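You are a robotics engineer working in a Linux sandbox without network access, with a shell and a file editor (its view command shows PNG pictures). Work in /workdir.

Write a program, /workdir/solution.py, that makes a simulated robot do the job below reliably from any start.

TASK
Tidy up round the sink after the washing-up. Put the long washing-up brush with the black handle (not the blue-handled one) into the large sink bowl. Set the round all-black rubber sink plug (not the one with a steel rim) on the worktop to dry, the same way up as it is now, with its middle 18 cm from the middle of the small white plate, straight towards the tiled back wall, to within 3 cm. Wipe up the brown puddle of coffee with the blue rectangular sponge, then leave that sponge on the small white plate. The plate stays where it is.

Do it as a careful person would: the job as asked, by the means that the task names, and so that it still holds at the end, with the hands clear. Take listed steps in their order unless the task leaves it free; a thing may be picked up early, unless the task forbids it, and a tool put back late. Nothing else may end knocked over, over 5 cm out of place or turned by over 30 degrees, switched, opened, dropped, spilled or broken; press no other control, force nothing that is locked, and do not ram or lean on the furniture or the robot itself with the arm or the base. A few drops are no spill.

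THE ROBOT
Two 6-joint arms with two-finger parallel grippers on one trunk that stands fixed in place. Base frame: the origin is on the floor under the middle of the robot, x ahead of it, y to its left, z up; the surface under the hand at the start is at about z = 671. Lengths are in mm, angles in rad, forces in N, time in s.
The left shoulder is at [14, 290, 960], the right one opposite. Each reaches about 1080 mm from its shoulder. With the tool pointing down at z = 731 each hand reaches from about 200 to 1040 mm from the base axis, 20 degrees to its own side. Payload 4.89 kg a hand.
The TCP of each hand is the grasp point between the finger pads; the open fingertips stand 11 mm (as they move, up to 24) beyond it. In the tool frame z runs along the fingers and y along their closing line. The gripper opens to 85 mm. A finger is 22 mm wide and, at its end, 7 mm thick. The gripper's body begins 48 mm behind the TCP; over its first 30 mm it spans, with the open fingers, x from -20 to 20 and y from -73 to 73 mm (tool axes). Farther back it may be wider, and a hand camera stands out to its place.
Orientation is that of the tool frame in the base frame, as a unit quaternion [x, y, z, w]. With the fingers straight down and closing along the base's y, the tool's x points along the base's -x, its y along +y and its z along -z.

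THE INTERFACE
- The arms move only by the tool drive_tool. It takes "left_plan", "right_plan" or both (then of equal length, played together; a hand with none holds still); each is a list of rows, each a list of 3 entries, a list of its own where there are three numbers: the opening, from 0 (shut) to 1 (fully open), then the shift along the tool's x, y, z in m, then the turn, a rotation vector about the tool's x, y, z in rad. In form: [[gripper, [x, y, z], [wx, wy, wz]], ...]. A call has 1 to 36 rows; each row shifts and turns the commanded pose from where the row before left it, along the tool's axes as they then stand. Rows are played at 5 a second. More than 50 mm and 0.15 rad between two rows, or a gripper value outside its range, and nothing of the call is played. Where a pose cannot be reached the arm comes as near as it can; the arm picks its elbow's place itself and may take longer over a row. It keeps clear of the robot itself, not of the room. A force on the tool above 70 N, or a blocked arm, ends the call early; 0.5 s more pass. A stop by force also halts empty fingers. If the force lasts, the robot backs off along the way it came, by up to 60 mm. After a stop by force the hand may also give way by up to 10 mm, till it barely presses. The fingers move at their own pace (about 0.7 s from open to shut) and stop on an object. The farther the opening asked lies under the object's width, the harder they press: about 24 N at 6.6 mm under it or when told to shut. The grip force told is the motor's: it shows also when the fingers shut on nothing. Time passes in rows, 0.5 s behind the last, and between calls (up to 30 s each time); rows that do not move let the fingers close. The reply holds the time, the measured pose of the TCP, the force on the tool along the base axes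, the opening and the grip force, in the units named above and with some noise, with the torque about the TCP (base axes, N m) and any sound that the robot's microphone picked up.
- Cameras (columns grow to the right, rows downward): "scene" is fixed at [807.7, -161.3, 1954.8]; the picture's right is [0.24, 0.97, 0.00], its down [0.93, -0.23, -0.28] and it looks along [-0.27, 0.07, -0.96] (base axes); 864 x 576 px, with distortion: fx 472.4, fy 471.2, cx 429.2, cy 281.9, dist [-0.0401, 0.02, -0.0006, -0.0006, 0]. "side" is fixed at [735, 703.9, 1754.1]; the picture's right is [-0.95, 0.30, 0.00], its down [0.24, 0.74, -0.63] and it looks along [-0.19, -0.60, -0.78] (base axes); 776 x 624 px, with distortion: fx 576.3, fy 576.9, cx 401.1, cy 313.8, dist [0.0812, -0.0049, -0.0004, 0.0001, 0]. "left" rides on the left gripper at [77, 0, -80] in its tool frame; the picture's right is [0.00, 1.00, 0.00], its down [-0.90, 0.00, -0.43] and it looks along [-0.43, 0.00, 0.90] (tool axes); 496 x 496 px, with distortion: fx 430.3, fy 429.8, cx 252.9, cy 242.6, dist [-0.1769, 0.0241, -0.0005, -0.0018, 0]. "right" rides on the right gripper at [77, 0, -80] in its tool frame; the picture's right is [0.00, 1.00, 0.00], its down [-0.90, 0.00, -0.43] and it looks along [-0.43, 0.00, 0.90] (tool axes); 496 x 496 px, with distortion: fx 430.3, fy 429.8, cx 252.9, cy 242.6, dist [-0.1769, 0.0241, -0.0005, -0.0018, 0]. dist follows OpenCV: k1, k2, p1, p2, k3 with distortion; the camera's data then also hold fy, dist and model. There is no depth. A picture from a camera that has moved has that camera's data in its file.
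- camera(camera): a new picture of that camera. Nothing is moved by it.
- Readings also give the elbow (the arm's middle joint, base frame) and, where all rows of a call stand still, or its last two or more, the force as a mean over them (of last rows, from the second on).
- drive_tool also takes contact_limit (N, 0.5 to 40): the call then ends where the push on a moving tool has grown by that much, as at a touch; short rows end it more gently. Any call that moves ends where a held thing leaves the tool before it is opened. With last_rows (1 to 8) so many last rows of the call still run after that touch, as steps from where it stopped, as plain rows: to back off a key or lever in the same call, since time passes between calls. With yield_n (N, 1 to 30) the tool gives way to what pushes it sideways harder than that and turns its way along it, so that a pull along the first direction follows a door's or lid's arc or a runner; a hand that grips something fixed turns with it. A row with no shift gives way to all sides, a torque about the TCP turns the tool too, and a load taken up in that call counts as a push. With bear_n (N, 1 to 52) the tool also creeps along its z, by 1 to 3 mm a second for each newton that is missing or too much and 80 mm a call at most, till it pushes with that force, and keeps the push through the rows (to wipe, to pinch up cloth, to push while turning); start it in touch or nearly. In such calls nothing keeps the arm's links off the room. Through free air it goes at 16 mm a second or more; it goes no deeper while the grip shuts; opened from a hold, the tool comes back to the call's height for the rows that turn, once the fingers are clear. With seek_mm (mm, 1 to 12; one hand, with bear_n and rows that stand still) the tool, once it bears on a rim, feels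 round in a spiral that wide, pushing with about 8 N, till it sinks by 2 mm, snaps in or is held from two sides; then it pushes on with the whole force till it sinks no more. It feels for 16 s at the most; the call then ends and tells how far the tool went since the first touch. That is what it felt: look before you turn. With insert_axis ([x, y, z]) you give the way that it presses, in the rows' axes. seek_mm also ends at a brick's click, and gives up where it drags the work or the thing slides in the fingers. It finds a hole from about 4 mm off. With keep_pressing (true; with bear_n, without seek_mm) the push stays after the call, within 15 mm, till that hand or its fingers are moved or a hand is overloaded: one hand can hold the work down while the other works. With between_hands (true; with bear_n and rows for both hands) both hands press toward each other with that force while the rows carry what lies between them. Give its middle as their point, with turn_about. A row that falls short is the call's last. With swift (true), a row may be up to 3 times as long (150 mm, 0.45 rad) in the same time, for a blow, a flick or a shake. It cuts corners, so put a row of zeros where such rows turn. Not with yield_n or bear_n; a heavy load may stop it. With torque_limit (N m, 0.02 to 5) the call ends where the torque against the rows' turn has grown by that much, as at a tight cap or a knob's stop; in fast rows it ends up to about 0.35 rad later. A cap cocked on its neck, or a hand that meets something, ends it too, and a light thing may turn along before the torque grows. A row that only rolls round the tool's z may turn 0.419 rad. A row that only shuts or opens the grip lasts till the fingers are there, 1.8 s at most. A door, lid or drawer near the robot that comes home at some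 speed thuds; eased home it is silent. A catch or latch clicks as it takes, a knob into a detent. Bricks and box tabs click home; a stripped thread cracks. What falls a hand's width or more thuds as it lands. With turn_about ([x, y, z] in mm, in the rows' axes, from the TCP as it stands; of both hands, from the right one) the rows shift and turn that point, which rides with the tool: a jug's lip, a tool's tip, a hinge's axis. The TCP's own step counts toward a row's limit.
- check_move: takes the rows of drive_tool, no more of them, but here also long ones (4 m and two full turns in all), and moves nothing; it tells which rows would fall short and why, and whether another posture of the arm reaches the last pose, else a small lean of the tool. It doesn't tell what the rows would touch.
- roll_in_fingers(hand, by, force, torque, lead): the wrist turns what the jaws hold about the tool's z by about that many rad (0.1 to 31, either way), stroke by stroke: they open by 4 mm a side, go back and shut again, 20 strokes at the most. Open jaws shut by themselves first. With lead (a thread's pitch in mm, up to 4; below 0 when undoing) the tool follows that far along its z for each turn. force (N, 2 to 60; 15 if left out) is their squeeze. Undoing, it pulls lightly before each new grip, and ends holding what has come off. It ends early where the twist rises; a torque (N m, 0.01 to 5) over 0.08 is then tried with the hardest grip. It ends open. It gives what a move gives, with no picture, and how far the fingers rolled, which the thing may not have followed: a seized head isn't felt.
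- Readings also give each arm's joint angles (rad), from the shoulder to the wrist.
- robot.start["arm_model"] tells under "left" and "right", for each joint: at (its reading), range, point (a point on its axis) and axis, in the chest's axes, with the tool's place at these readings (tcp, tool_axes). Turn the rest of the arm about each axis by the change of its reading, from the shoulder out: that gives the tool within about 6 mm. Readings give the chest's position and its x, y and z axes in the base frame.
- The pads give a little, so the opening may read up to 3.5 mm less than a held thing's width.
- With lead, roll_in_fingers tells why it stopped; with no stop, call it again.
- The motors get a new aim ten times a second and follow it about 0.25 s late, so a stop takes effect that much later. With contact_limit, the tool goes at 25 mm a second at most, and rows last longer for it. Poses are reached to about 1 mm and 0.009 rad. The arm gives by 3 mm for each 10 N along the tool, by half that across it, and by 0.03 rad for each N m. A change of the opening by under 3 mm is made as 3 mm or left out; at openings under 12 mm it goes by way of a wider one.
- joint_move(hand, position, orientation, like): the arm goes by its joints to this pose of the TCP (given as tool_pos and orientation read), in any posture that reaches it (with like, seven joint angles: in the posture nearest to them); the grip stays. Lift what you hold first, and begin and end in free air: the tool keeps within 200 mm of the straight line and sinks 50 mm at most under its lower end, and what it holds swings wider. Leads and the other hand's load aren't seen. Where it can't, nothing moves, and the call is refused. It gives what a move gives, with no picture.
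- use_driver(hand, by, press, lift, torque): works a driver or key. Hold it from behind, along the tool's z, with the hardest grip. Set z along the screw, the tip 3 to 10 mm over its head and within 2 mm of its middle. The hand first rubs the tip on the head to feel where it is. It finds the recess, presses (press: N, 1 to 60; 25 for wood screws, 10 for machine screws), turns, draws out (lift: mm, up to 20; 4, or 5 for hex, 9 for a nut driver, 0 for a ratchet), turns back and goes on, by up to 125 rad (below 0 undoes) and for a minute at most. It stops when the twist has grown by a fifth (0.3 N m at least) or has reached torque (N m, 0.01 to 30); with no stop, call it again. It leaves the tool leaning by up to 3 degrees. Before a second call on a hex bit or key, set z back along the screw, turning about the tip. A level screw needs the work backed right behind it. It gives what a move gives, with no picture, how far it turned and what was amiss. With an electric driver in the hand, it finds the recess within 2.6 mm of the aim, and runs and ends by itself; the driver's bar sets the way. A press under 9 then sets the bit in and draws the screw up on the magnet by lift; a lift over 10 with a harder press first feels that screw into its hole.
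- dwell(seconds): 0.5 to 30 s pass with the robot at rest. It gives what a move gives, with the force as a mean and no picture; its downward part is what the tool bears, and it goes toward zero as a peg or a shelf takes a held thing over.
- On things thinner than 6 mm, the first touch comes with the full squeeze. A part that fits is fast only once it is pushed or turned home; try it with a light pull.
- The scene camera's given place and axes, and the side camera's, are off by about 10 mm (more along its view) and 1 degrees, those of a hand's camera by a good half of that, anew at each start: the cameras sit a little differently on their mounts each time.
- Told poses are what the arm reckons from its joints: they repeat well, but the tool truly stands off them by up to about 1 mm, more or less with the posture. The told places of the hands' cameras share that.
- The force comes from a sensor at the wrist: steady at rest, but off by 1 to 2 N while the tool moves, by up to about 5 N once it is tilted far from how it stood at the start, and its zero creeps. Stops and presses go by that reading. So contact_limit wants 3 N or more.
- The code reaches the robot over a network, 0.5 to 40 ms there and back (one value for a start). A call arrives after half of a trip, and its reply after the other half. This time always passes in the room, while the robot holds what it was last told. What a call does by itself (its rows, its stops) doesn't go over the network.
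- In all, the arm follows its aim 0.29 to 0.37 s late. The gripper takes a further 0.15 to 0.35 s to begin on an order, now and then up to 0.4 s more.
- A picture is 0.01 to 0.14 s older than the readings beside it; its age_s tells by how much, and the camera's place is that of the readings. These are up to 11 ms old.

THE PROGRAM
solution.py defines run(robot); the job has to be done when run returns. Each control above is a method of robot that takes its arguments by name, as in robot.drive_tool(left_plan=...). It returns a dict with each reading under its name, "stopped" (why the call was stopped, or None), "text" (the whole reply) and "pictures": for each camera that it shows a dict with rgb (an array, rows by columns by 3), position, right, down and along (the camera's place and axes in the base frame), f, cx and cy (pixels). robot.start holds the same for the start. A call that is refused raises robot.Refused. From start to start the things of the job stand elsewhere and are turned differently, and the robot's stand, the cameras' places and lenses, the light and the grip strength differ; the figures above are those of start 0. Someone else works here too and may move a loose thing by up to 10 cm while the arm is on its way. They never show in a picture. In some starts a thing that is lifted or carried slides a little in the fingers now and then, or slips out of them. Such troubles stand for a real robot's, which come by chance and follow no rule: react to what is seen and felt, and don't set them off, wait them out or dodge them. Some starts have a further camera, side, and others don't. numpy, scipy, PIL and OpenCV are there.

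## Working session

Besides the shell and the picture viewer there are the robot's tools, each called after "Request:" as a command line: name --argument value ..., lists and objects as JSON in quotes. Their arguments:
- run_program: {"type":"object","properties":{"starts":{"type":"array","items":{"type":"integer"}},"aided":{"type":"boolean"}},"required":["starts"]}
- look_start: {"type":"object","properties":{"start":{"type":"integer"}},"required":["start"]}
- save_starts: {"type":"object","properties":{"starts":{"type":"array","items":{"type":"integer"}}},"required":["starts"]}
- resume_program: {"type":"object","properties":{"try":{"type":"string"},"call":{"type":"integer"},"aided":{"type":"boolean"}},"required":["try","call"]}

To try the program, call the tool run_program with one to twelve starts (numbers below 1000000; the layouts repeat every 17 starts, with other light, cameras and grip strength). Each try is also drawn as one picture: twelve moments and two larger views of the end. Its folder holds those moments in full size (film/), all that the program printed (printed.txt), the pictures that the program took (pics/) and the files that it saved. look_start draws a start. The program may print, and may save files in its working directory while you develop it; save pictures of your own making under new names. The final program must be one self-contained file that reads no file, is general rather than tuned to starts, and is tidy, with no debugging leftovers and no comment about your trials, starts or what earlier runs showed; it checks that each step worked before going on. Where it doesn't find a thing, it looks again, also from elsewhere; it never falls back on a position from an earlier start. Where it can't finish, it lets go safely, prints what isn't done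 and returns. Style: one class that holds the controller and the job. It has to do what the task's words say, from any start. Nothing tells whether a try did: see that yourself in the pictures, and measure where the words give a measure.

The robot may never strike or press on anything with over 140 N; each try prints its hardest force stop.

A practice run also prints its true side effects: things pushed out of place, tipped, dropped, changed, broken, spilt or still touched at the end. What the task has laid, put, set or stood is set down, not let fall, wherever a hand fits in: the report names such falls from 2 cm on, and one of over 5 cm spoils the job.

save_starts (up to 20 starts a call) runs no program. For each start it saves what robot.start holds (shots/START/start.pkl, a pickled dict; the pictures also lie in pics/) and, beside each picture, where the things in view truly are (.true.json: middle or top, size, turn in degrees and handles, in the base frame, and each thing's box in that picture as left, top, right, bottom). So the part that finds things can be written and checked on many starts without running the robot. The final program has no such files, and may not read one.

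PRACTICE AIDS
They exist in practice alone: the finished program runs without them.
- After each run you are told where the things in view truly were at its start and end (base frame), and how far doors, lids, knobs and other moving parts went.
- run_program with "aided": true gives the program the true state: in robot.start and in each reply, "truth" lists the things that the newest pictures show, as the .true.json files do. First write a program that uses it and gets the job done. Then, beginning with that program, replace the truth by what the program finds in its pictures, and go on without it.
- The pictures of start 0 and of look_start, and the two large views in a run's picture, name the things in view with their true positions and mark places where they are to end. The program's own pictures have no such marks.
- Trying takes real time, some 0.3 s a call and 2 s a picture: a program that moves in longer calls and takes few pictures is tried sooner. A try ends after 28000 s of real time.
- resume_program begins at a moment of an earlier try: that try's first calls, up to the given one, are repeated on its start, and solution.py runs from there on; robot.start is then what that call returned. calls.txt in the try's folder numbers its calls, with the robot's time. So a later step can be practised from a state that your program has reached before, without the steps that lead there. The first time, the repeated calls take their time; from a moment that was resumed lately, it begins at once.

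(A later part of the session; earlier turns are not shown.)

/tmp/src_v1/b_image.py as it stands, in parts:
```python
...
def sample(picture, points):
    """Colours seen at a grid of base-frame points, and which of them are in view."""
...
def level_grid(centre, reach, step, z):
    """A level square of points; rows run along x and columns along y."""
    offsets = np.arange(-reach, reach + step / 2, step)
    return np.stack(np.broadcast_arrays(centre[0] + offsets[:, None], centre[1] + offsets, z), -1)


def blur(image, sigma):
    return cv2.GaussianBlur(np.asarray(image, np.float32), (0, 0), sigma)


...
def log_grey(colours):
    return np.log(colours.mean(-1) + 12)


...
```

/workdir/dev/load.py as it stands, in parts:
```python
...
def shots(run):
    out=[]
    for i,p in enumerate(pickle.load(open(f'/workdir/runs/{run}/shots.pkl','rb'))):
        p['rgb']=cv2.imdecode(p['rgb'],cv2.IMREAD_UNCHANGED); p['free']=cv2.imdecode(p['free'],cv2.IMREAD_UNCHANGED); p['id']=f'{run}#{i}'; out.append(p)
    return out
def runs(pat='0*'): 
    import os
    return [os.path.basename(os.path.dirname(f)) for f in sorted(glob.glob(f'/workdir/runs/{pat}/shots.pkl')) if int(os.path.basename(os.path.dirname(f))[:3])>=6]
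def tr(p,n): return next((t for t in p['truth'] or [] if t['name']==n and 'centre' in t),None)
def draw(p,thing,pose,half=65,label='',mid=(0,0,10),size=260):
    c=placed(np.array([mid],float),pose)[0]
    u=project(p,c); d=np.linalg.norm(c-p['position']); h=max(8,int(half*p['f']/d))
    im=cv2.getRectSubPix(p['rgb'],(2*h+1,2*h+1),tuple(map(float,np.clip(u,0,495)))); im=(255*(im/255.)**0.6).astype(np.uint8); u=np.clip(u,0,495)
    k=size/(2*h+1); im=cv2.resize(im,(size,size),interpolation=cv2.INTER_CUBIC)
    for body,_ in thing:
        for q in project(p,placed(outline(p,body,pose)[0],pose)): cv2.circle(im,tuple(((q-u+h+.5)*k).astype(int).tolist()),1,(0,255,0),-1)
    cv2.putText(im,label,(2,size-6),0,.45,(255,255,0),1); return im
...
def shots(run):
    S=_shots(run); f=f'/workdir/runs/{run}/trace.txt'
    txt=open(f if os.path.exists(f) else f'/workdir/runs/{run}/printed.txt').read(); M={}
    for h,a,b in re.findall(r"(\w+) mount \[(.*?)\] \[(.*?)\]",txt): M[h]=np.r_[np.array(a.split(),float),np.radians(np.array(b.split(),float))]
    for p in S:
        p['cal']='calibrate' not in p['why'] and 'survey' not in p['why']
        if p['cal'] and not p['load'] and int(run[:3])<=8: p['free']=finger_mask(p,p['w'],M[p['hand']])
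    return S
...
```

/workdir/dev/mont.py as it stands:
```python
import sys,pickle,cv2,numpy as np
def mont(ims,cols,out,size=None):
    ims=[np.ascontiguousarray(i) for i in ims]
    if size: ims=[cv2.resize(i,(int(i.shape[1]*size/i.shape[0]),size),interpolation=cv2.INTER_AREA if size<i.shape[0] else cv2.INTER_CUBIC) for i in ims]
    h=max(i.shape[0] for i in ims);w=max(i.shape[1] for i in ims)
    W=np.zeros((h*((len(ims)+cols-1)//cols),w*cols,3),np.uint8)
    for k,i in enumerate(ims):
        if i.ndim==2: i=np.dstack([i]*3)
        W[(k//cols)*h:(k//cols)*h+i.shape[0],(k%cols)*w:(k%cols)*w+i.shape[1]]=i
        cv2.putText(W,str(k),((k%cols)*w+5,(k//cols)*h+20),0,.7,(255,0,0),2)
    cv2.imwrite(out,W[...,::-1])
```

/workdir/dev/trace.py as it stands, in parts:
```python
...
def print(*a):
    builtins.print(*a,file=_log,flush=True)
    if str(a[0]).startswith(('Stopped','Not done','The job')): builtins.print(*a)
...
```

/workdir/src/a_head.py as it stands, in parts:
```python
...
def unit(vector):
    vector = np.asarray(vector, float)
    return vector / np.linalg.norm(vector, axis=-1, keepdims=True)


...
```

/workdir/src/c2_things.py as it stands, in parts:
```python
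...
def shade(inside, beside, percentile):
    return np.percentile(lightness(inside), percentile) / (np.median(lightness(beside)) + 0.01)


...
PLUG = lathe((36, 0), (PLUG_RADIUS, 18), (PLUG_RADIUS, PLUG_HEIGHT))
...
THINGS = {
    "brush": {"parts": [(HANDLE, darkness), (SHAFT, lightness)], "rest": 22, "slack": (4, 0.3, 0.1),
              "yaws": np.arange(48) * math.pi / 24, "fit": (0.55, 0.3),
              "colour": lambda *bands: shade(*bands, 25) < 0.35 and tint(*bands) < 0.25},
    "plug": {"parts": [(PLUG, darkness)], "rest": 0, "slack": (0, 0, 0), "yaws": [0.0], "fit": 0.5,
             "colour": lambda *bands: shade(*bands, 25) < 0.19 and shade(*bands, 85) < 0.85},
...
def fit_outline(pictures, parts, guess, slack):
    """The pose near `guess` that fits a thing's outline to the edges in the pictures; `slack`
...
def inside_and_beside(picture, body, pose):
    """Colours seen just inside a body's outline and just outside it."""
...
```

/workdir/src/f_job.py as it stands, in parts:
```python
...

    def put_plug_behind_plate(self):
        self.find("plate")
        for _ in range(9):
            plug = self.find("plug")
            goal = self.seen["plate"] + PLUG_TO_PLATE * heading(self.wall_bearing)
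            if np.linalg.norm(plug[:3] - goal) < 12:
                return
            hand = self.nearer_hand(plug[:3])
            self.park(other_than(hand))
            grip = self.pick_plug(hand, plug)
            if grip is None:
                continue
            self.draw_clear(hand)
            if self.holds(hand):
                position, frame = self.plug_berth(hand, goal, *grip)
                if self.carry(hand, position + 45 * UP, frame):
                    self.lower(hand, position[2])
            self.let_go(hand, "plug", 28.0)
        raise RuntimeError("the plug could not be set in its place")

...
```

Request:
run_program --starts '[17,18,19,20,21,22]' --aided true

```text
start 17: the program ran to its end; ended at 284 s after 148 calls; force stops 0; side effects: black stopper tipped; black stopper was dropped, not set down; dish brush was dropped, not set down; dish brush was let fall 31 cm into its place; picture: runs/011_start17/film.png
truly, at the start (base frame, mm): dish brush middle [883.0, -188.0, 937.0], turned -90.0 degrees; large sink bowl top [550.0, -316.0, 667.0], turned -90.0 degrees; rubber stopper middle [895.0, -389.0, 924.0], turned -90.0 degrees; left worktop top [550.0, 320.0, 910.0], turned -90.0 degrees; blue sponge middle [380.0, 0.0, 923.0]; side plate top [451.0, 221.0, 916.0], turned -90.0 degrees; side plate middle [451.0, 221.0, 920.0], turned -90.0 degrees; tap spout middle [765.0, -543.0, 1259.0], turned to 0.0 degrees (shut -42.0, open 42.0); lid middle [814.0, -36.0, 1039.0], turned -50.0 degrees; tap lever middle [844.0, -594.0, 1027.0], turned to 0.0 degrees (shut 0.0, open 28.0); tap heat control middle [845.0, -588.0, 997.0], turned to 0.0 degrees (shut 0.0, open 60.0); rinse aid bottle middle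 [814.0, -36.0, 977.0], turned -50.0 degrees
truly, at the end (base frame, mm): dish brush middle [592.0, -303.0, 683.0], turned -63.0 degrees; large sink bowl top [550.0, -316.0, 667.0], turned -90.0 degrees; rubber stopper middle [593.0, -275.0, 688.0], turned -85.0 degrees; left worktop top [550.0, 320.0, 910.0], turned -90.0 degrees; blue sponge middle [380.0, 0.0, 923.0]; side plate top [451.0, 221.0, 916.0], turned -90.0 degrees; side plate middle [451.0, 221.0, 920.0], turned -90.0 degrees; tap spout middle [765.0, -543.0, 1259.0], turned to 0.0 degrees (shut -42.0, open 42.0)
truly, parts that move: tap spout turns from -42 (shut) to 42 (open) degrees: 0 at the start, 0 to 0 on the way, 0 at the end; tap lever turns from 0 (shut) to 28 (open) degrees: 0 at the start, 0 to 0 on the way, 0 at the end; tap heat control turns from 0 (shut) to 60 (open) degrees: 0 at the start, 0 to 0 on the way, 0 at the end; top drawer slides from 0 (shut) to 477 (open) mm: 0 at the start, 0 to 0 on the way, 0 at the end; left sink cupboard door turns from 0 (shut) to 108 (open) degrees: 0 at the start, 0 to 0 on the way, 0 at the end
Stopped: the plug could not be set in its place. Not done: set the plug behind the plate; wipe up the coffee; leave the sponge on the plate.

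start 18: the program ran to its end; ended at 295 s after 165 calls; force stops 0; side effects: black stopper was dropped, not set down; dish brush was dropped, not set down; dish brush was let fall 31 cm into its place; picture: runs/011_start18/film.png
truly, at the start (base frame, mm): dish brush middle [933.0, -138.0, 937.0], turned -90.0 degrees; large sink bowl top [600.0, -266.0, 667.0], turned -90.0 degrees; rubber stopper middle [945.0, -339.0, 924.0], turned -90.0 degrees; left worktop top [600.0, 370.0, 910.0], turned -90.0 degrees; blue sponge middle [430.0, 50.0, 923.0]; side plate top [428.0, 221.0, 916.0], turned -90.0 degrees; side plate middle [428.0, 221.0, 920.0], turned -90.0 degrees; tap spout middle [815.0, -493.0, 1259.0], turned to 0.0 degrees (shut -42.0, open 42.0); lid middle [864.0, 14.0, 1039.0], turned -50.0 degrees
truly, at the end (base frame, mm): dish brush middle [822.0, -274.0, 682.0], turned -87.0 degrees; large sink bowl top [600.0, -266.0, 667.0], turned -90.0 degrees; rubber stopper middle [612.0, 223.0, 924.0], turned -11.0 degrees; left worktop top [600.0, 370.0, 910.0], turned -90.0 degrees; blue sponge middle [428.0, 220.0, 929.0]; side plate top [428.0, 221.0, 916.0], turned -90.0 degrees; side plate middle [428.0, 221.0, 920.0], turned -90.0 degrees
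truly, parts that move: tap spout turns from -42 (shut) to 42 (open) degrees: 0 at the start, 0 to 0 on the way, 0 at the end; tap lever turns from 0 (shut) to 28 (open) degrees: 0 at the start, 0 to 0 on the way, 0 at the end; tap heat control turns from 0 (shut) to 60 (open) degrees: 0 at the start, 0 to 0 on the way, 0 at the end
The job is done.

start 19: the program ran to its end; ended at 202 s after 135 calls; force stops 0; side effects: black stopper was dropped, not set down; dish brush was dropped, not set down; dish brush was let fall 28 cm into its place; picture: runs/011_start19/film.png
truly, at the start (base frame, mm): dish brush middle [833.0, -138.0, 937.0], turned -90.0 degrees; large sink bowl top [500.0, -266.0, 667.0], turned -90.0 degrees; rubber stopper middle [845.0, -339.0, 924.0], turned -90.0 degrees; left worktop top [500.0, 370.0, 910.0], turned -90.0 degrees; blue sponge middle [330.0, 50.0, 923.0]; side plate top [435.0, 317.0, 916.0], turned -90.0 degrees; side plate middle [435.0, 317.0, 920.0], turned -90.0 degrees; lid middle [764.0, 14.0, 1039.0], turned -50.0 degrees; tap spout middle [715.0, -493.0, 1259.0], turned to 0.0 degrees (shut -42.0, open 42.0); rinse aid bottle middle [764.0, 14.0, 977.0], turned -50.0 degrees; kitchen roll middle [810.0, 570.0, 1025.0], turned -90.0 degrees; brush dish middle [821.0, -20.0, 922.0], turned -90.0 degrees; tap lever middle [794.0, -544.0, 1027.0], turned to 0.0 degrees (shut 0.0, open 28.0); tap heat control middle [795.0, -538.0, 997.0], turned to 0.0 degrees (shut 0.0, open 60.0); straw brush middle [857.0, -127.0, 913.0], turned -87.0 degrees
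truly, at the end (base frame, mm): dish brush middle [645.0, -265.0, 678.0], turned -65.0 degrees; large sink bowl top [500.0, -266.0, 667.0], turned -90.0 degrees; rubber stopper middle [495.0, -327.0, 678.0], turned -135.0 degrees; left worktop top [500.0, 370.0, 910.0], turned -90.0 degrees; blue sponge middle [330.0, 50.0, 923.0]; side plate top [435.0, 317.0, 916.0], turned -90.0 degrees; side plate middle [435.0, 317.0, 920.0], turned -90.0 degrees; tap spout middle [715.0, -493.0, 1259.0], turned to 0.0 degrees (shut -42.0, open 42.0)
truly, parts that move: tap spout turns from -42 (shut) to 42 (open) degrees: 0 at the start, 0 to 0 on the way, 0 at the end; tap lever turns from 0 (shut) to 28 (open) degrees: 0 at the start, 0 to 0 on the way, 0 at the end; tap heat control turns from 0 (shut) to 60 (open) degrees: 0 at the start, 0 to 0 on the way, 0 at the end
Stopped: the plug could not be set in its place. Not done: set the plug behind the plate; wipe up the coffee; leave the sponge on the plate.

start 20: the program ran to its end; ended at 270 s after 135 calls; force stops 0; side effects: black stopper was dropped, not set down; dish brush was dropped, not set down; dish brush was let fall 29 cm into its place; picture: runs/011_start20/film.png
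truly, at the start (base frame, mm): dish brush middle [833.0, -188.0, 937.0], turned -90.0 degrees; large sink bowl top [500.0, -316.0, 667.0], turned -90.0 degrees; rubber stopper middle [845.0, -389.0, 924.0], turned -90.0 degrees; left worktop top [500.0, 320.0, 910.0], turned -90.0 degrees; blue sponge middle [330.0, 0.0, 923.0]; side plate top [526.0, 400.0, 916.0], turned -90.0 degrees; side plate middle [526.0, 400.0, 920.0], turned -90.0 degrees; lid middle [764.0, -36.0, 1039.0], turned -50.0 degrees; tap spout middle [715.0, -543.0, 1259.0], turned to 0.0 degrees (shut -42.0, open 42.0); rinse aid bottle middle [764.0, -36.0, 977.0], turned -50.0 degrees; brush dish middle [821.0, -70.0, 922.0], turned -90.0 degrees
truly, at the end (base frame, mm): dish brush middle [684.0, -311.0, 679.0], turned -100.0 degrees; large sink bowl top [500.0, -316.0, 667.0], turned -90.0 degrees; rubber stopper middle [661.0, -148.0, 689.0], turned -36.0 degrees; left worktop top [500.0, 320.0, 910.0], turned -90.0 degrees; blue sponge middle [330.0, 0.0, 923.0]; side plate top [526.0, 400.0, 916.0], turned -90.0 degrees; side plate middle [526.0, 400.0, 920.0], turned -90.0 degrees; tap spout middle [715.0, -543.0, 1259.0], turned to 0.0 degrees (shut -42.0, open 42.0)
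truly, parts that move: tap spout turns from -42 (shut) to 42 (open) degrees: 0 at the start, 0 to 0 on the way, 0 at the end; tap lever turns from 0 (shut) to 28 (open) degrees: 0 at the start, 0 to 0 on the way, 0 at the end; tap heat control turns from 0 (shut) to 60 (open) degrees: 0 at the start, 0 to 0 on the way, 0 at the end
Stopped: the plug could not be set in its place. Not done: set the plug behind the plate; wipe up the coffee; leave the sponge on the plate.

start 21: the program ran to its end; ended at 247 s after 147 calls; force stops 0; side effects: dish brush was dropped, not set down; dish brush was let fall 31 cm into its place; picture: runs/011_start21/film.png
truly, at the start (base frame, mm): dish brush middle [883.0, -138.0, 937.0], turned -90.0 degrees; large sink bowl top [550.0, -266.0, 667.0], turned -90.0 degrees; rubber stopper middle [895.0, -339.0, 924.0], turned -90.0 degrees; left worktop top [550.0, 370.0, 910.0], turned -90.0 degrees; blue sponge middle [380.0, 50.0, 923.0]; side plate top [506.0, 431.0, 916.0], turned -90.0 degrees; side plate middle [506.0, 431.0, 920.0], turned -90.0 degrees; kitchen roll middle [860.0, 570.0, 1025.0], turned -90.0 degrees; lid middle [814.0, 14.0, 1039.0], turned -50.0 degrees; rinse aid bottle middle [814.0, 14.0, 977.0], turned -50.0 degrees
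truly, at the end (base frame, mm): dish brush middle [726.0, -316.0, 680.0], turned -104.0 degrees; large sink bowl top [550.0, -266.0, 667.0], turned -90.0 degrees; rubber stopper middle [687.0, 122.0, 924.0], turned -7.0 degrees; left worktop top [550.0, 370.0, 910.0], turned -90.0 degrees; blue sponge middle [380.0, 50.0, 923.0]; side plate top [506.0, 431.0, 916.0], turned -90.0 degrees; side plate middle [506.0, 431.0, 920.0], turned -90.0 degrees; tap spout middle [765.0, -492.0, 1259.0], turned to 0.0 degrees (shut -42.0, open 42.0)
truly, parts that move: tap spout turns from -42 (shut) to 42 (open) degrees: 0 at the start, 0 to 0 on the way, 0 at the end; tap lever turns from 0 (shut) to 28 (open) degrees: 0 at the start, 0 to 0 on the way, 0 at the end; tap heat control turns from 0 (shut) to 60 (open) degrees: 0 at the start, 0 to 0 on the way, 0 at the end
Stopped: the plug could not be set in its place. Not done: set the plug behind the plate; wipe up the coffee; leave the sponge on the plate.

start 22: the program ran to its end; ended at 230 s after 132 calls; force stops 0; side effects: dish brush was dropped, not set down; dish brush was let fall 30 cm into its place; picture: runs/011_start22/film.png
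truly, at the start (base frame, mm): dish brush middle [883.0, -138.0, 937.0], turned -90.0 degrees; large sink bowl top [550.0, -266.0, 667.0], turned -90.0 degrees; rubber stopper middle [895.0, -339.0, 924.0], turned -90.0 degrees; left worktop top [550.0, 370.0, 910.0], turned -90.0 degrees; blue sponge middle [380.0, 50.0, 923.0]; side plate top [456.0, 438.0, 916.0], turned -90.0 degrees; side plate middle [456.0, 438.0, 920.0], turned -90.0 degrees; tap spout middle [765.0, -493.0, 1259.0], turned to 0.0 degrees (shut -42.0, open 42.0); lid middle [814.0, 14.0, 1039.0], turned -50.0 degrees; kitchen roll middle [860.0, 570.0, 1025.0], turned -90.0 degrees; rinse aid bottle middle [814.0, 14.0, 977.0], turned -50.0 degrees
truly, at the end (base frame, mm): dish brush middle [745.0, -295.0, 680.0], turned -89.0 degrees; large sink bowl top [550.0, -266.0, 667.0], turned -90.0 degrees; rubber stopper middle [639.0, 438.0, 924.0], turned -35.0 degrees; left worktop top [550.0, 370.0, 910.0], turned -90.0 degrees; blue sponge middle [457.0, 436.0, 929.0]; side plate top [456.0, 438.0, 916.0], turned -90.0 degrees; side plate middle [456.0, 438.0, 920.0], turned -90.0 degrees; tap spout middle [765.0, -493.0, 1259.0], turned to 0.0 degrees (shut -42.0, open 42.0)
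truly, parts that move: tap spout turns from -42 (shut) to 42 (open) degrees: 0 at the start, 0 to 0 on the way, 0 at the end; tap lever turns from 0 (shut) to 28 (open) degrees: 0 at the start, 0 to 0 on the way, 0 at the end; tap heat control turns from 0 (shut) to 60 (open) degrees: 0 at the start, 0 to 0 on the way, 0 at the end
The job is done.
```

```bash
cd /workdir; for s in 21 19 20 17; do echo "== $s"; awk '/INJECTED drop \(.put_plug/{f=1} f' runs/011_start$s/trace.txt | grep -v "^  shot\|jaws .* 85" | cut -c1-165 | head -17; done
```

```text
== 21
  INJECTED drop ('put_plug', 0.08656947690856027) [ 668. -172. 1023.]
  jaws right 28.0 -> 28.1 0.1
  108.5 r n=15 to [ 607 -171 1048] err [-0.2  0.2 -0.1] yaw -1 w 85.2 0.1 F [0.2, 0.7, -0.1] gap 118   
   TRUTH rubber stopper [801.0, -339.0, 683.0] -98.0 10 [661.0, 705.0] t 108.5
  FOUND plug [ 800.49 -338.86  666.32    0.     -0.  ]
  111.9 r n=12 to [ 741 -279  794] err [-0.8 -1.2 -0.3] yaw 45 w 85.2 0.0 F [0.5, 0.3, 0.6] gap 81   
  FIT pick_plug plug ([798.98, -338.33, 668.94, 0.0, -0.0], 0.74)
  jaws right 28.0 -> 28.4 0.0
  115.4 r n=3 to [ 756 -294  732] err [-0.4  0.1 -0.9] yaw 45 w 28.4 0.0 F [0.2, 0.3, 0.8] gap 55   
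  FIT is_at plug ([791.9, -334.09, 675.78, 0.0, -0.0], 0.6)
  118.2 r n=9 to [ 768 -307  701] err [-1.1  1.1  5.9] yaw 45 w 28.4 0.1 F [-0.3, 0.7, 2.0] gap 31 {'contact_limit': 5} STOP stopped in row 9 (right hand): the force
  119.5 r n=3 to [ 742 -281  768] err [-0.9  0.3 -0.8] yaw 45 w 28.4 0.0 F [1.0, 0.2, -0.2] gap 78   
  124.2 r n=12 to [ 666 -346 1026] err [-0.4  0.4 -0.7] yaw -1 w 85.2 0.0 F [0.1, 0.9, -0.2] gap 71   
  FOUND plug [ 803.4  -338.39  659.     -0.     -0.  ]
  127.6 r n=11 to [ 756 -291  796] err [-0.7  0.3 -0. ] yaw 45 w 85.2 0.1 F [0.1, -0.1, 0.5] gap 60   
  FIT pick_plug plug ([799.78, -338.45, 666.81, -0.0, -0.0], 0.8)
  jaws right 28.0 -> 28.1 0.1
== 19
  INJECTED drop ('put_plug', 0.13820539628208184) [ 602.  -81. 1026.]
  jaws right 28.0 -> 28.1 0.1
  107.9 r n=15 to [ 541  -81 1048] err [-0.2 -0.  -0.2] yaw 0 w 84.7 0.0 F [0.3, 0.0, 0.1] gap 137   
   TRUTH rubber stopper [495.0, -327.0, 678.0] -135.0 3 [661.0, 695.0] t 107.9
  FOUND plug [ 494.4  -324.39  664.71    0.      0.  ]
  111.1 r n=9 to [ 520 -244  793] err [-0.7 -0.5 -0.2] yaw -18 w 84.7 0.1 F [-0.2, 0.3, 0.6] gap 70   
  FIT pick_plug plug ([493.78, -319.23, 664.68, 0.0, -0.0], 0.78)
  jaws right 28.0 -> 27.6 0.0
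  114.3 r n=3 to [ 513 -260  728] err [-1.1  0.   0.3] yaw -18 w 27.6 0.1 F [0.4, 0.2, 0.4] gap 52   
  FIT is_at plug None
  115.6 r n=3 to [ 522 -227  789] err [ 0.3  0.4 -0.1] yaw -18 w 27.6 0.0 F [0.0, 0.1, -0.2] gap 58   
  120.0 r n=9 to [ 433 -324 1044] err [-0.4  1.1 -0.1] yaw 0 w 85.2 0.0 F [-0.5, 0.3, -0.6] gap 157   
  FOUND plug [ 494.2  -326.57  663.11   -0.     -0.  ]
  122.7 r n=8 to [ 520 -247  791] err [-0.3 -0.2 -0.2] yaw -18 w 85.2 0.0 F [0.0, 0.1, 0.3] gap 71   
  FIT pick_plug plug ([493.58, -319.61, 664.16, -0.0, -0.0], 0.71)
  jaws right 28.0 -> 27.6 0.1
  126.0 r n=3 to [ 513 -261  727] err [-0.   0.2 -0.6] yaw -18 w 28.1 0.1 F [-0.2, -0.7, -0.1] gap 50   
== 20
  INJECTED drop ('put_plug', 0.06257438301041734) [ 661. -231. 1019.]
  jaws right 28.0 -> 28.1 0.1
  107.3 r n=14 to [ 600 -230 1048] err [-0.4 -0.3  0.1] yaw 0 w 85.1 0.1 F [0.2, 0.1, -0.5] gap 104   
   TRUTH dish brush [684.0, -311.0, 679.0] -100.0 165 [638.0, 721.0] t 107.3
   TRUTH rubber stopper [661.0, -148.0, 689.0] -36.0 20 [655.0, 722.0] t 107.3
  FOUND plug [ 661.57 -150.79  659.     -0.     -0.  ]
  112.7 r n=21 to [ 600 -178  796] err [0.2 0.7 1.2] yaw 114 w 85.1 0.0 F [-0.4, 0.6, 0.1] gap 47   
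  FIT pick_plug plug None
  117.7 r n=21 to [ 601 -150 1039] err [ 0.4  0.5 -0.4] yaw 0 w 85.1 0.0 F [-0.2, 0.0, -0.8] gap 128   
  120.0 r n=6 to [ 518 -314 1048] err [-0.4  0.9 -0.5] yaw 0 w 85.1 0.0 F [-0.1, 0.6, -0.2] gap 141   
  122.9 r n=9 to [ 685 -289 1270] err [ 0.3 -0.3 -0.4] yaw 0 w 85.1 0.0 F [-0.6, 0.5, -0.5] gap 117   
  126.4 l n=13 to [ 650  105 1290] err [ 0.5 -0.5 -1. ] yaw 0 w 85.1 0.1 F [-0.5, -0.3, 0.5] gap 172   
  129.4 l n=9 to [ 360   57 1290] err [-0.3  0.2  0.2] yaw 0 w 85.1 0.0 F [0.5, 0.1, 0.4] gap 269   
  132.8 r n=12 to [ 278 -312 1290] err [0.9 0.4 1.1] yaw 0 w 85.1 0.0 F [-0.3, 0.6, -0.3] gap 204   
  FOUND plug [ 651.27 -146.12  677.     -0.      0.  ]
  136.1 l n=11 to [ 350  430 1240] err [-0.5  0.  -0.7] yaw 0 w 85.1 0.1 F [-0.2, -0.3, 0.2] gap 329   
  142.4 r n=28 to [ 608 -218  805] err [ 0.5 -0.3  0.1] yaw 149 w 85.1 0.1 F [-0.9, -0.1, 0.2] gap 51   
== 17
  INJECTED drop ('put_plug', 0.16174060297013418) [ 635. -179. 1025.]
  jaws right 28.0 -> 28.1 0.0
  107.5 r n=14 to [ 574 -179 1048] err [1.  0.3 0.1] yaw 0 w 84.7 0.0 F [0.8, 0.1, 0.6] gap 142   
  FOUND plug [ 589.52 -275.76  659.     -0.     -0.  ]
  114.1 r n=26 to [ 625 -219  796] err [-0.4  0.5 -0.2] yaw 148 w 84.7 0.1 F [0.2, 0.8, 1.2] gap 32   
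  FIT pick_plug plug ([594.13, -274.46, 668.0, -0.0, -0.0], 0.56)
  jaws right 28.0 -> 28.1 0.0
  118.3 r n=6 to [ 623 -228  735] err [ 0.2 -0.2  0. ] yaw 148 w 28.1 0.0 F [-0.5, 0.6, 0.7] gap 32   
  FIT is_at plug ([599.14, -270.23, 676.46, -0.0, -0.0], 0.47)
  120.8 r n=9 to [ 616 -239  703] err [ 2.2  3.2 10. ] yaw 148 w 28.1 0.2 F [0.4, 0.8, 1.4] gap 37 {'contact_limit': 5} STOP stopped in row 9 (right hand): the force
  122.1 r n=3 to [ 632 -214  778] err [-0.3  0.3  0.8] yaw 148 w 28.1 0.1 F [0.0, -0.2, 0.2] gap 22   
  129.9 r n=26 to [ 529 -276 1039] err [-0.2 -1.8 -0.4] yaw 0 w 85.1 0.1 F [0.4, 0.1, 0.0] gap 176   
  131.8 r n=3 to [ 569 -314 1048] err [-0.5 -0.2 -0.6] yaw 0 w 85.1 0.1 F [0.1, 0.4, 0.5] gap 139   
  FOUND plug [ 587.2  -278.13  659.     -0.     -0.  ]
  138.5 r n=26 to [ 623 -221  796] err [-0.9 -0.6 -0.4] yaw 148 w 85.1 0.1 F [0.2, 0.6, 0.9] gap 35   
  FIT pick_plug plug ([593.62, -274.35, 668.0, -0.0, -0.0], 0.59)
  jaws right 28.0 -> 28.1 0.1
```

```bash
cd /workdir; cat > /tmp/w.py <<'E'
exec(open('/workdir/dev/load.py').read())
ims=[]
for run in runs('011*'):
    S=shots(run); n=0
    got=[p for p in S if p['clock']>100 and p['hand']=='right' and p['why'][0] in('look','pick_plug') and 'put_plug_behind_plate' in p['why']][:2]
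    for p in got:
        im=(255*(p['rgb']/255.)**0.7).astype(np.uint8); t=tr(p,'rubber stopper'); cv2.putText(im,p['id']+(' %s %s'%(t['centre'],t.get('tilt')) if t else ''),(3,485),0,.45,(255,255,0),1); ims.append(im)
mont(ims,4,'/tmp/w.png',380)
E
python /tmp/w.py; awk '/INJECTED drop \(.put_plug/{f=1} f' runs/011_start21/trace.txt | grep -v "^  shot\|jaws .* 85" | cut -c1-135 | grep -E "FOUND|STOP|jaws right 0|TRUTH" | tail -22
```

```text
  118.2 r n=9 to [ 768 -307  701] err [-1.1  1.1  5.9] yaw 45 w 28.4 0.1 F [-0.3, 0.7, 2.0] gap 31 {'contact_limit': 5} STOP stopped in
  FOUND plug [ 803.4  -338.39  659.     -0.     -0.  ]
  133.8 r n=9 to [ 771 -309  702] err [-1.4  0.3  3.3] yaw 45 w 27.6 0.0 F [0.9, -0.3, 0.9] gap 31 {'contact_limit': 5} STOP stopped in
  FOUND plug [ 803.63 -338.38  659.     -0.     -0.  ]
  149.2 r n=9 to [ 771 -309  702] err [-0.8  1.2  3.4] yaw 45 w 28.4 0.1 F [0.3, 0.3, 1.2] gap 31 {'contact_limit': 5} STOP stopped in 
  FOUND plug [ 803.54 -338.17  659.     -0.     -0.  ]
  164.6 r n=9 to [ 771 -309  702] err [-0.4  0.4  3.2] yaw 45 w 28.1 0.1 F [1.0, 0.5, 1.1] gap 30 {'contact_limit': 5} STOP stopped in 
  FOUND plug [ 803.08 -338.52  659.     -0.     -0.  ]
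  179.7 r n=9 to [ 771 -309  702] err [-0.9  0.5  3. ] yaw 45 w 28.1 0.1 F [0.6, -0.1, 0.8] gap 29 {'contact_limit': 5} STOP stopped in
  FOUND plug [ 803.58 -338.24  659.     -0.     -0.  ]
  194.7 r n=9 to [ 771 -309  701] err [-0.8  0.9  3.6] yaw 45 w 28.1 0.0 F [0.5, -0.3, 1.0] gap 30 {'contact_limit': 5} STOP stopped in
  FOUND plug [ 803.27 -338.3   659.     -0.     -0.  ]
  209.8 r n=9 to [ 771 -309  702] err [-0.7  0.5  3.2] yaw 45 w 28.1 0.0 F [0.7, 0.5, 1.4] gap 30 {'contact_limit': 5} STOP stopped in 
  FOUND plug [ 803.36 -338.55  659.     -0.     -0.  ]
  225.3 r n=9 to [ 771 -309  702] err [-0.5  0.1  2.8] yaw 45 w 28.4 0.0 F [0.2, 0.7, 1.4] gap 29 {'contact_limit': 5} STOP stopped in 
  jaws right 0.0 -> 11.6 19.8
   TRUTH rubber stopper [800.0, -336.0, 727.0] -96.0 10 [704.0, 749.0] t 228.2
   TRUTH rubber stopper [729.0, -316.0, 752.0] -96.0 10 [729.0, 774.0] t 229.8
   TRUTH rubber stopper [688.0, 120.0, 968.0] -11.0 10 [946.0, 990.0] t 236.0
  238.9 r n=16 to [654  90 925] err [-0.1  0.  24. ] yaw 130 w 11.6 19.9 F [-0.1, 0.7, 0.5] gap -5 {'contact_limit': 4} STOP stopped in
   TRUTH rubber stopper [688.0, 120.0, 928.0] -11.0 10 [906.0, 950.0] t 238.9
   TRUTH rubber stopper [687.0, 122.0, 924.0] -7.0 0 [910.0, 938.0] t 241.5
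```

View /tmp/w.png

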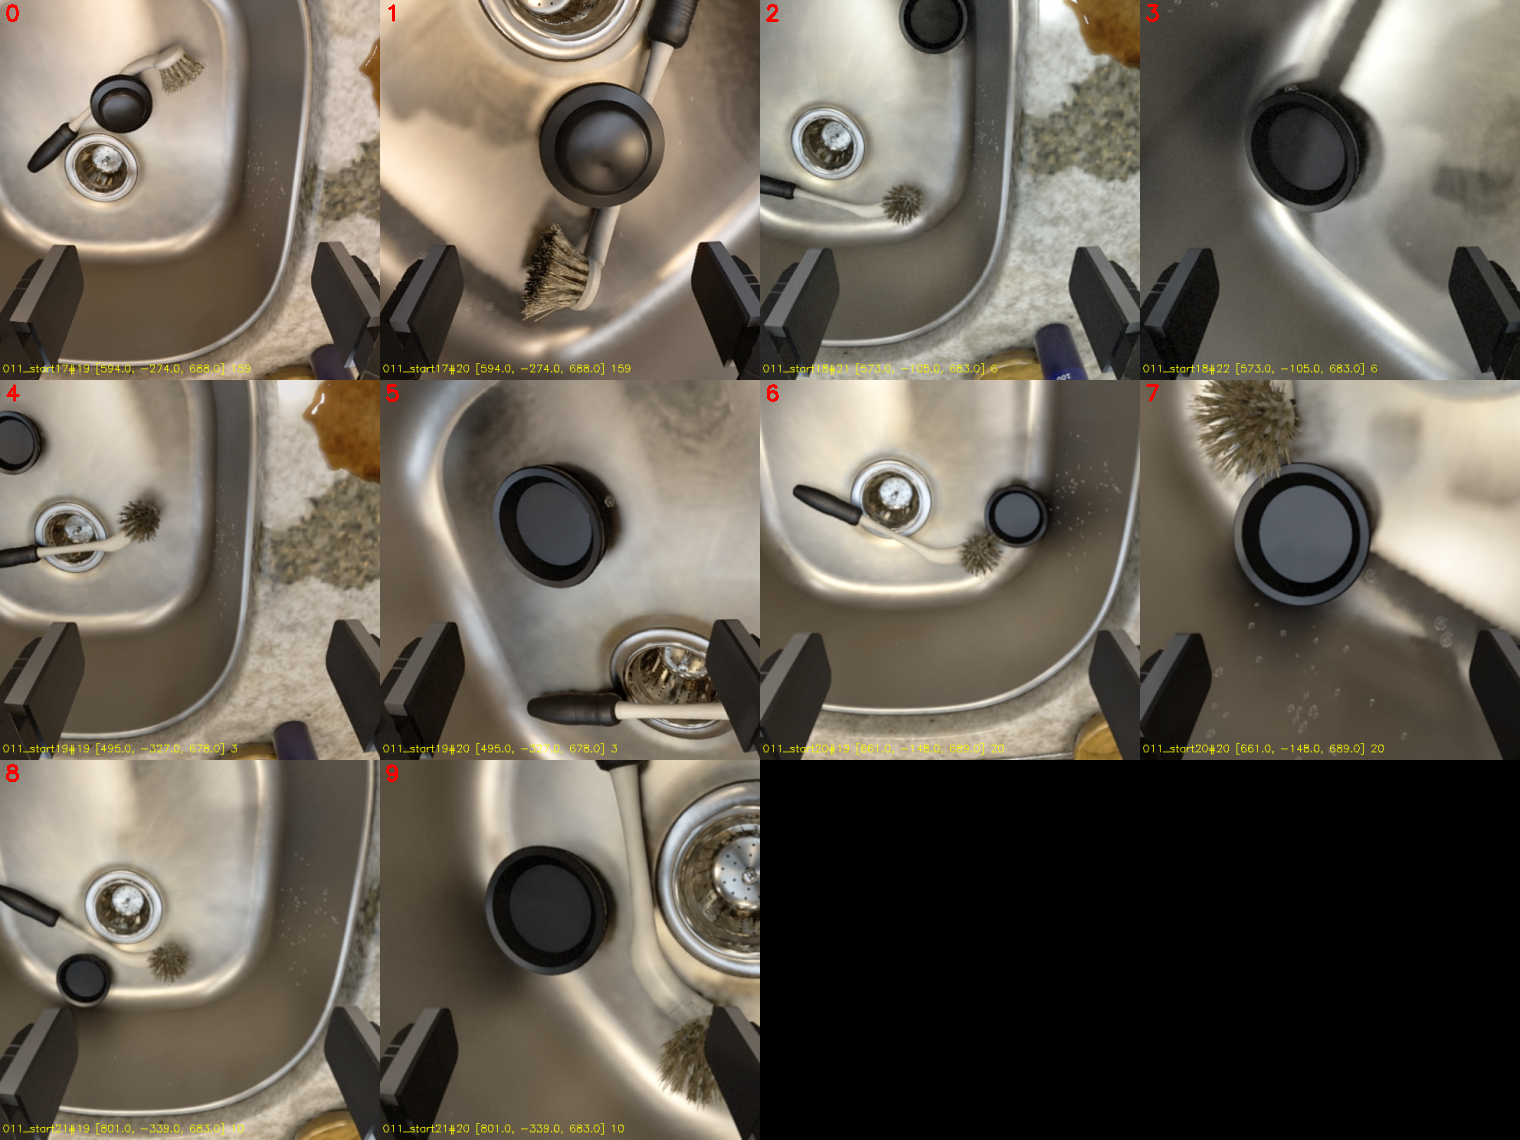

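```bash
cd /workdir; cat > /tmp/w.py <<'E'
exec(open('/workdir/dev/load.py').read())
for run in runs('011*'):
    S=shots(run); done=set()
    for p in S:
        t=tr(p,'rubber stopper')
        if not t or t['centre'][2]>800 or p['load']: continue
        key=(p['why'][0],tuple((p['position']/15).round()))
        if key in done: continue
        done.add(key)
        g=np.r_[np.array(t['centre'])-(0,0,14),0,0]
        pose,iv,oe=fit_outline([p],THINGS['plug']['parts'],g,np.array([20,20,3,0,0])+1e-4)
        b=inside_and_beside(p,PLUG,pose)
        if iv[0]<0.25: continue
        print(p['id'][4:],p['why'][0],'tilt',t['tilt'],'d',int(np.linalg.norm(g[:3]-p['position'])),(pose-g)[:3].round(1),'view %.2f edge %.2f'%(iv[0],oe[0]),'s25 %.2f s85 %.2f'%(shade(*b,25),shade(*b,85)),'beside',np.percentile(b[1].mean(-1),[25,50,75]).round())
E
python /tmp/w.py
```

```text
start17#19 look tilt 159 d 474 [-3.7  0.1 -9. ] view 1.00 edge 0.60 s25 0.04 s85 0.37 beside [134. 170. 191.]
start17#20 pick_plug tilt 159 d 229 [ 1.8 -0.2 -2.5] view 1.00 edge 0.61 s25 0.15 s85 0.53 beside [ 94. 120. 140.]
start17#21 is_at tilt 159 d 177 [4.7 3.6 2.1] view 0.66 edge 0.66 s25 0.18 s85 0.78 beside [ 56.  86. 112.]
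start17#22 look tilt 159 d 467 [-2.4 -1.  -7.2] view 1.00 edge 0.46 s25 0.05 s85 0.60 beside [161. 190. 206.]
start17#23 look tilt 159 d 467 [-3.3 -1.9 -9. ] view 1.00 edge 0.57 s25 0.04 s85 0.44 beside [130. 165. 183.]
start17#24 pick_plug tilt 159 d 227 [ 1.6  1.7 -1.4] view 1.00 edge 0.69 s25 0.15 s85 0.58 beside [ 81. 115. 135.]
start18#21 look tilt 6 d 460 [ 0.9  0.7 -1.1] view 0.66 edge 0.72 s25 0.02 s85 0.37 beside [ 24. 105. 157.]
start18#22 pick_plug tilt 6 d 244 [ 9.5 -3.3  5.1] view 1.00 edge 0.49 s25 0.04 s85 0.19 beside [ 50.  94. 131.]
start18#23 is_at tilt 6 d 194 [10.2 -1.8  8.5] view 0.72 edge 0.50 s25 0.10 s85 0.27 beside [26. 52. 89.]
start18#24 look tilt 6 d 474 [ 5.8 -3.7 -9. ] view 1.00 edge 0.38 s25 0.03 s85 0.61 beside [ 26. 106. 169.]
start18#25 pick_plug tilt 6 d 237 [-8.4 -0.3 -8.7] view 1.00 edge 0.71 s25 0.07 s85 0.64 beside [17. 37. 87.]
start18#26 is_at tilt 6 d 168 [-2.7 -0.1  2.3] view 0.68 edge 0.72 s25 0.16 s85 0.52 beside [11. 20. 41.]
start18#27 look tilt 6 d 470 [ 9.7 -4.2 -9. ] view 1.00 edge 0.41 s25 0.11 s85 0.75 beside [ 25. 126. 183.]
start18#28 pick_plug tilt 6 d 249 [ 8.2 -3.2  3.8] view 1.00 edge 0.53 s25 0.04 s85 0.21 beside [ 43.  84. 122.]
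start18#30 look tilt 3 d 498 [ 1.5  1.2 -2.1] view 1.00 edge 1.00 s25 0.02 s85 0.31 beside [162. 176. 191.]
start18#31 pick_plug tilt 3 d 243 [ 1.4  5.3 -2.8] view 1.00 edge 0.62 s25 0.03 s85 0.39 beside [ 55.  77. 118.]
start18#32 is_at tilt 3 d 183 [ 0.9 13.2  4. ] view 0.70 edge 0.54 s25 0.08 s85 0.52 beside [31. 36. 81.]
start19#19 look tilt 3 d 519 [-0.6  4.6  0.3] view 0.62 edge 0.62 s25 0.05 s85 0.42 beside [ 92. 108. 122.]
start19#20 pick_plug tilt 3 d 241 [-1.2  7.8  0.7] view 1.00 edge 0.78 s25 0.03 s85 0.29 beside [ 63.  96. 137.]
start19#21 is_at tilt 3 d 183 [-0.1 19.   9. ] view 0.68 edge 0.61 s25 0.06 s85 1.51 beside [49. 68. 98.]
start19#22 look tilt 3 d 474 [-0.7  0.4 -1.1] view 1.00 edge 1.00 s25 0.02 s85 0.35 beside [167. 177. 184.]
start19#31 look tilt 3 d 472 [-0.5  0.5 -1.2] view 1.00 edge 1.00 s25 0.02 s85 0.35 beside [170. 182. 189.]
start19#32 pick_plug tilt 3 d 236 [ 0.5  0.1 -7.3] view 1.00 edge 0.64 s25 0.03 s85 0.41 beside [ 76.  98. 144.]
start19#33 is_at tilt 3 d 164 [ 4.3 -4.8 -7.6] view 0.71 edge 0.56 s25 0.08 s85 0.54 beside [17. 44. 63.]
start20#19 look tilt 20 d 466 [-1.4 -3.9 -6. ] view 1.00 edge 0.45 s25 0.04 s85 0.53 beside [ 21.  66. 121.]
start20#20 pick_plug tilt 20 d 217 [-0.2  4.2 -9. ] view 1.00 edge 0.57 s25 0.05 s85 0.90 beside [22. 51. 78.]
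start20#21 look tilt 20 d 449 [-8.7  1.8  0.8] view 1.00 edge 0.38 s25 0.06 s85 0.45 beside [ 25.  53. 123.]
start20#22 look tilt 20 d 515 [-13.1  -7.9   9. ] view 1.00 edge 0.56 s25 0.05 s85 0.32 beside [ 28.  78. 123.]
start20#23 look tilt 20 d 665 [-6.2 -6.6 -0.9] view 0.38 edge 0.60 s25 0.05 s85 0.61 beside [18. 41. 80.]
start20#24 look tilt 20 d 735 [-5.3 10.5  9. ] view 1.00 edge 0.35 s25 0.80 s85 1.05 beside [120. 129. 138.]
start20#25 look tilt 20 d 808 [-9.2  4.3  0.9] view 1.00 edge 0.36 s25 0.06 s85 1.70 beside [ 92. 107. 142.]
start20#26 look tilt 20 d 835 [-14.1   1.4   9. ] view 1.00 edge 0.47 s25 0.10 s85 0.38 beside [26. 46. 93.]
start20#27 pick_plug tilt 20 d 231 [-3.5  6.9 -9. ] view 1.00 edge 0.57 s25 0.06 s85 1.33 beside [ 17.  46. 100.]
start20#28 look tilt 20 d 469 [-4.1 -1.2 -9. ] view 1.00 edge 0.44 s25 0.05 s85 0.32 beside [ 24.  62. 121.]
start20#32 look tilt 20 d 665 [-6.4 -6.5 -0.7] view 0.38 edge 0.63 s25 0.04 s85 0.57 beside [21. 47. 76.]
start20#38 pick_plug tilt 20 d 232 [-3.7  7.  -9. ] view 1.00 edge 0.57 s25 0.05 s85 1.26 beside [16. 44. 95.]
start20#44 look tilt 20 d 834 [-14.1   1.7   9. ] view 1.00 edge 0.50 s25 0.10 s85 0.41 beside [28. 47. 98.]
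start20#47 look tilt 20 d 542 [ -5.  -16.2   9. ] view 1.00 edge 0.54 s25 0.13 s85 0.79 beside [ 38.  75. 134.]
start20#48 look tilt 20 d 710 [-0.2 -3.3 -9. ] view 1.00 edge 0.61 s25 0.11 s85 0.83 beside [ 34.  71. 168.]
start21#19 look tilt 10 d 548 [-1.3  0.7 -1.4] view 0.72 edge 0.69 s25 0.03 s85 0.14 beside [ 86. 110. 121.]
start21#20 pick_plug tilt 10 d 235 [-2.   0.7 -0.1] view 1.00 edge 0.72 s25 0.03 s85 0.12 beside [ 42.  89. 115.]
start21#21 is_at tilt 10 d 175 [-9.8  5.4  7.5] view 0.69 edge 0.87 s25 0.04 s85 0.17 beside [ 28.  85. 106.]
start21#22 look tilt 10 d 468 [ 2.   0.6 -9. ] view 1.00 edge 0.74 s25 0.02 s85 0.16 beside [ 57. 110. 129.]
start21#23 pick_plug tilt 10 d 226 [-1.4  0.5 -1.9] view 1.00 edge 0.79 s25 0.02 s85 0.13 beside [ 55. 106. 134.]
start21#24 is_at tilt 10 d 170 [-7.4  3.6  5.7] view 0.70 edge 0.82 s25 0.04 s85 0.09 beside [ 37.  86. 106.]
```

```bash
cd /workdir; cat > /tmp/w.py <<'E'
exec(open('/workdir/dev/load.py').read())
ims=[]
for run,ids in (('011_start17',(20,21,22,23)),('011_start21',(20,21)),('010_start20',None)):
    S=shots(run)
    for i,p in enumerate(S):
        t=tr(p,'rubber stopper')
        if (ids and i in ids) or (not ids and t and (p['why'][0]=='pick_plug' or p['why'][2]=='put_plug_behind_plate' and p['clock']>150 and np.linalg.norm(p['position'][:2]-t['centre'][:2])<100)):
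            ims.append(draw(p,[],np.r_[np.array(t['centre'])-(0,0,14),0,0],55,p['id'],size=380))
mont(ims[:8],4,'/tmp/w.png',380)
E
python /tmp/w.py
```

```text
(no output)
```

View /tmp/w.png

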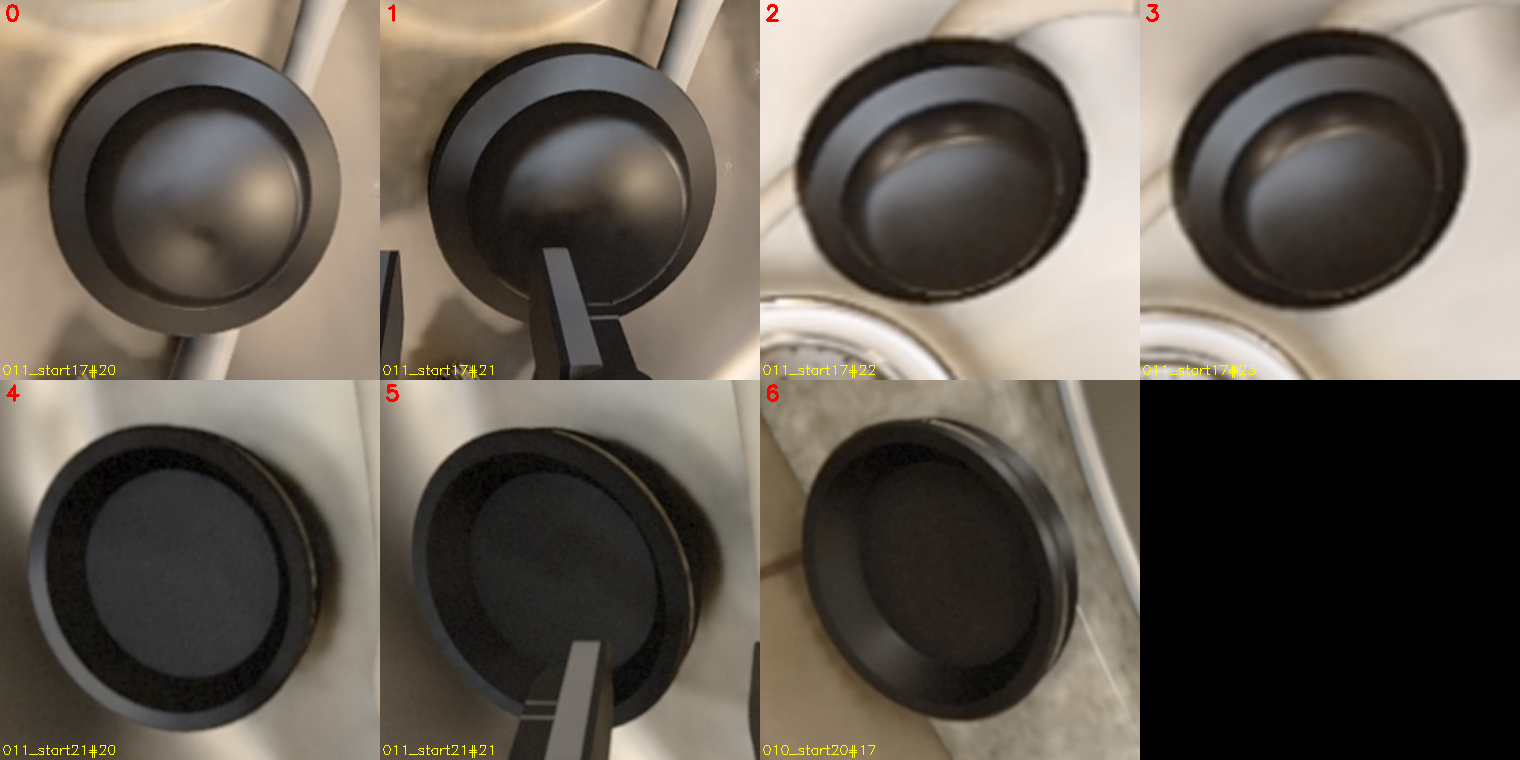

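```bash
cd /workdir; cat > /tmp/w.py <<'E'
exec(open('/workdir/dev/load.py').read())
R=[]
for run in runs('0*'):
    for p in shots(run):
        t=tr(p,'rubber stopper')
        if not t or p['load'] or not p['cal'] or t['centre'][2]>940: continue
        c=np.array(t['centre'],float)
        d=np.linalg.norm(c-p['position'])
        if d>520: continue
        g=level_grid(c,18,1.5,c[2]+2); col,seen=sample(p,g); m=np.linalg.norm(g-g[12,12],axis=2)<18
        if not seen.all(): continue
        L=blur(log_grey(col),1.5)[m]
        R.append((t['tilt']>90,np.ptp(np.percentile(L,[5,95])),np.degrees(np.arccos(unit(p['position']-c)[2])),d,p['id'],p['why'][0],np.exp(np.median(L))-12))
inv=[r for r in R if r[0]]; up=[r for r in R if not r[0]]
print(len(up),np.percentile([r[1] for r in up],[50,90,95,99,100]).round(2)); print(sorted(round(float(r[1]),2) for r in inv))
for r in sorted(up,key=lambda r:-r[1])[:12]: print('%.2f ang %d d %d %s %s %.0f'%r[1:])
E
python /tmp/w.py
```

```text
349 [0.08 0.18 0.26 0.59 0.62]
[0.76, 0.8, 0.81, 0.81, 0.83, 0.83, 0.88, 0.92, 1.17, 1.17, 1.18, 1.18, 1.19, 1.19, 1.2, 1.23, 1.24, 1.24, 1.25, 1.27]
0.62 ang 37 d 219 011_start20#29 pick_plug 32
0.59 ang 37 d 222 011_start20#53 pick_plug 36
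0.59 ang 37 d 219 011_start20#36 pick_plug 30
0.59 ang 38 d 222 011_start20#51 pick_plug 34
0.58 ang 37 d 220 011_start20#27 pick_plug 35
0.58 ang 37 d 221 011_start20#38 pick_plug 36
0.56 ang 36 d 237 011_start18#28 pick_plug 24
0.53 ang 38 d 233 011_start18#22 pick_plug 26
0.43 ang 33 d 226 011_start18#25 pick_plug 26
0.39 ang 3 d 446 011_start18#21 look 19
0.35 ang 17 d 379 010_start18#31 look 26
0.35 ang 21 d 374 007_start7#19 look 20
```

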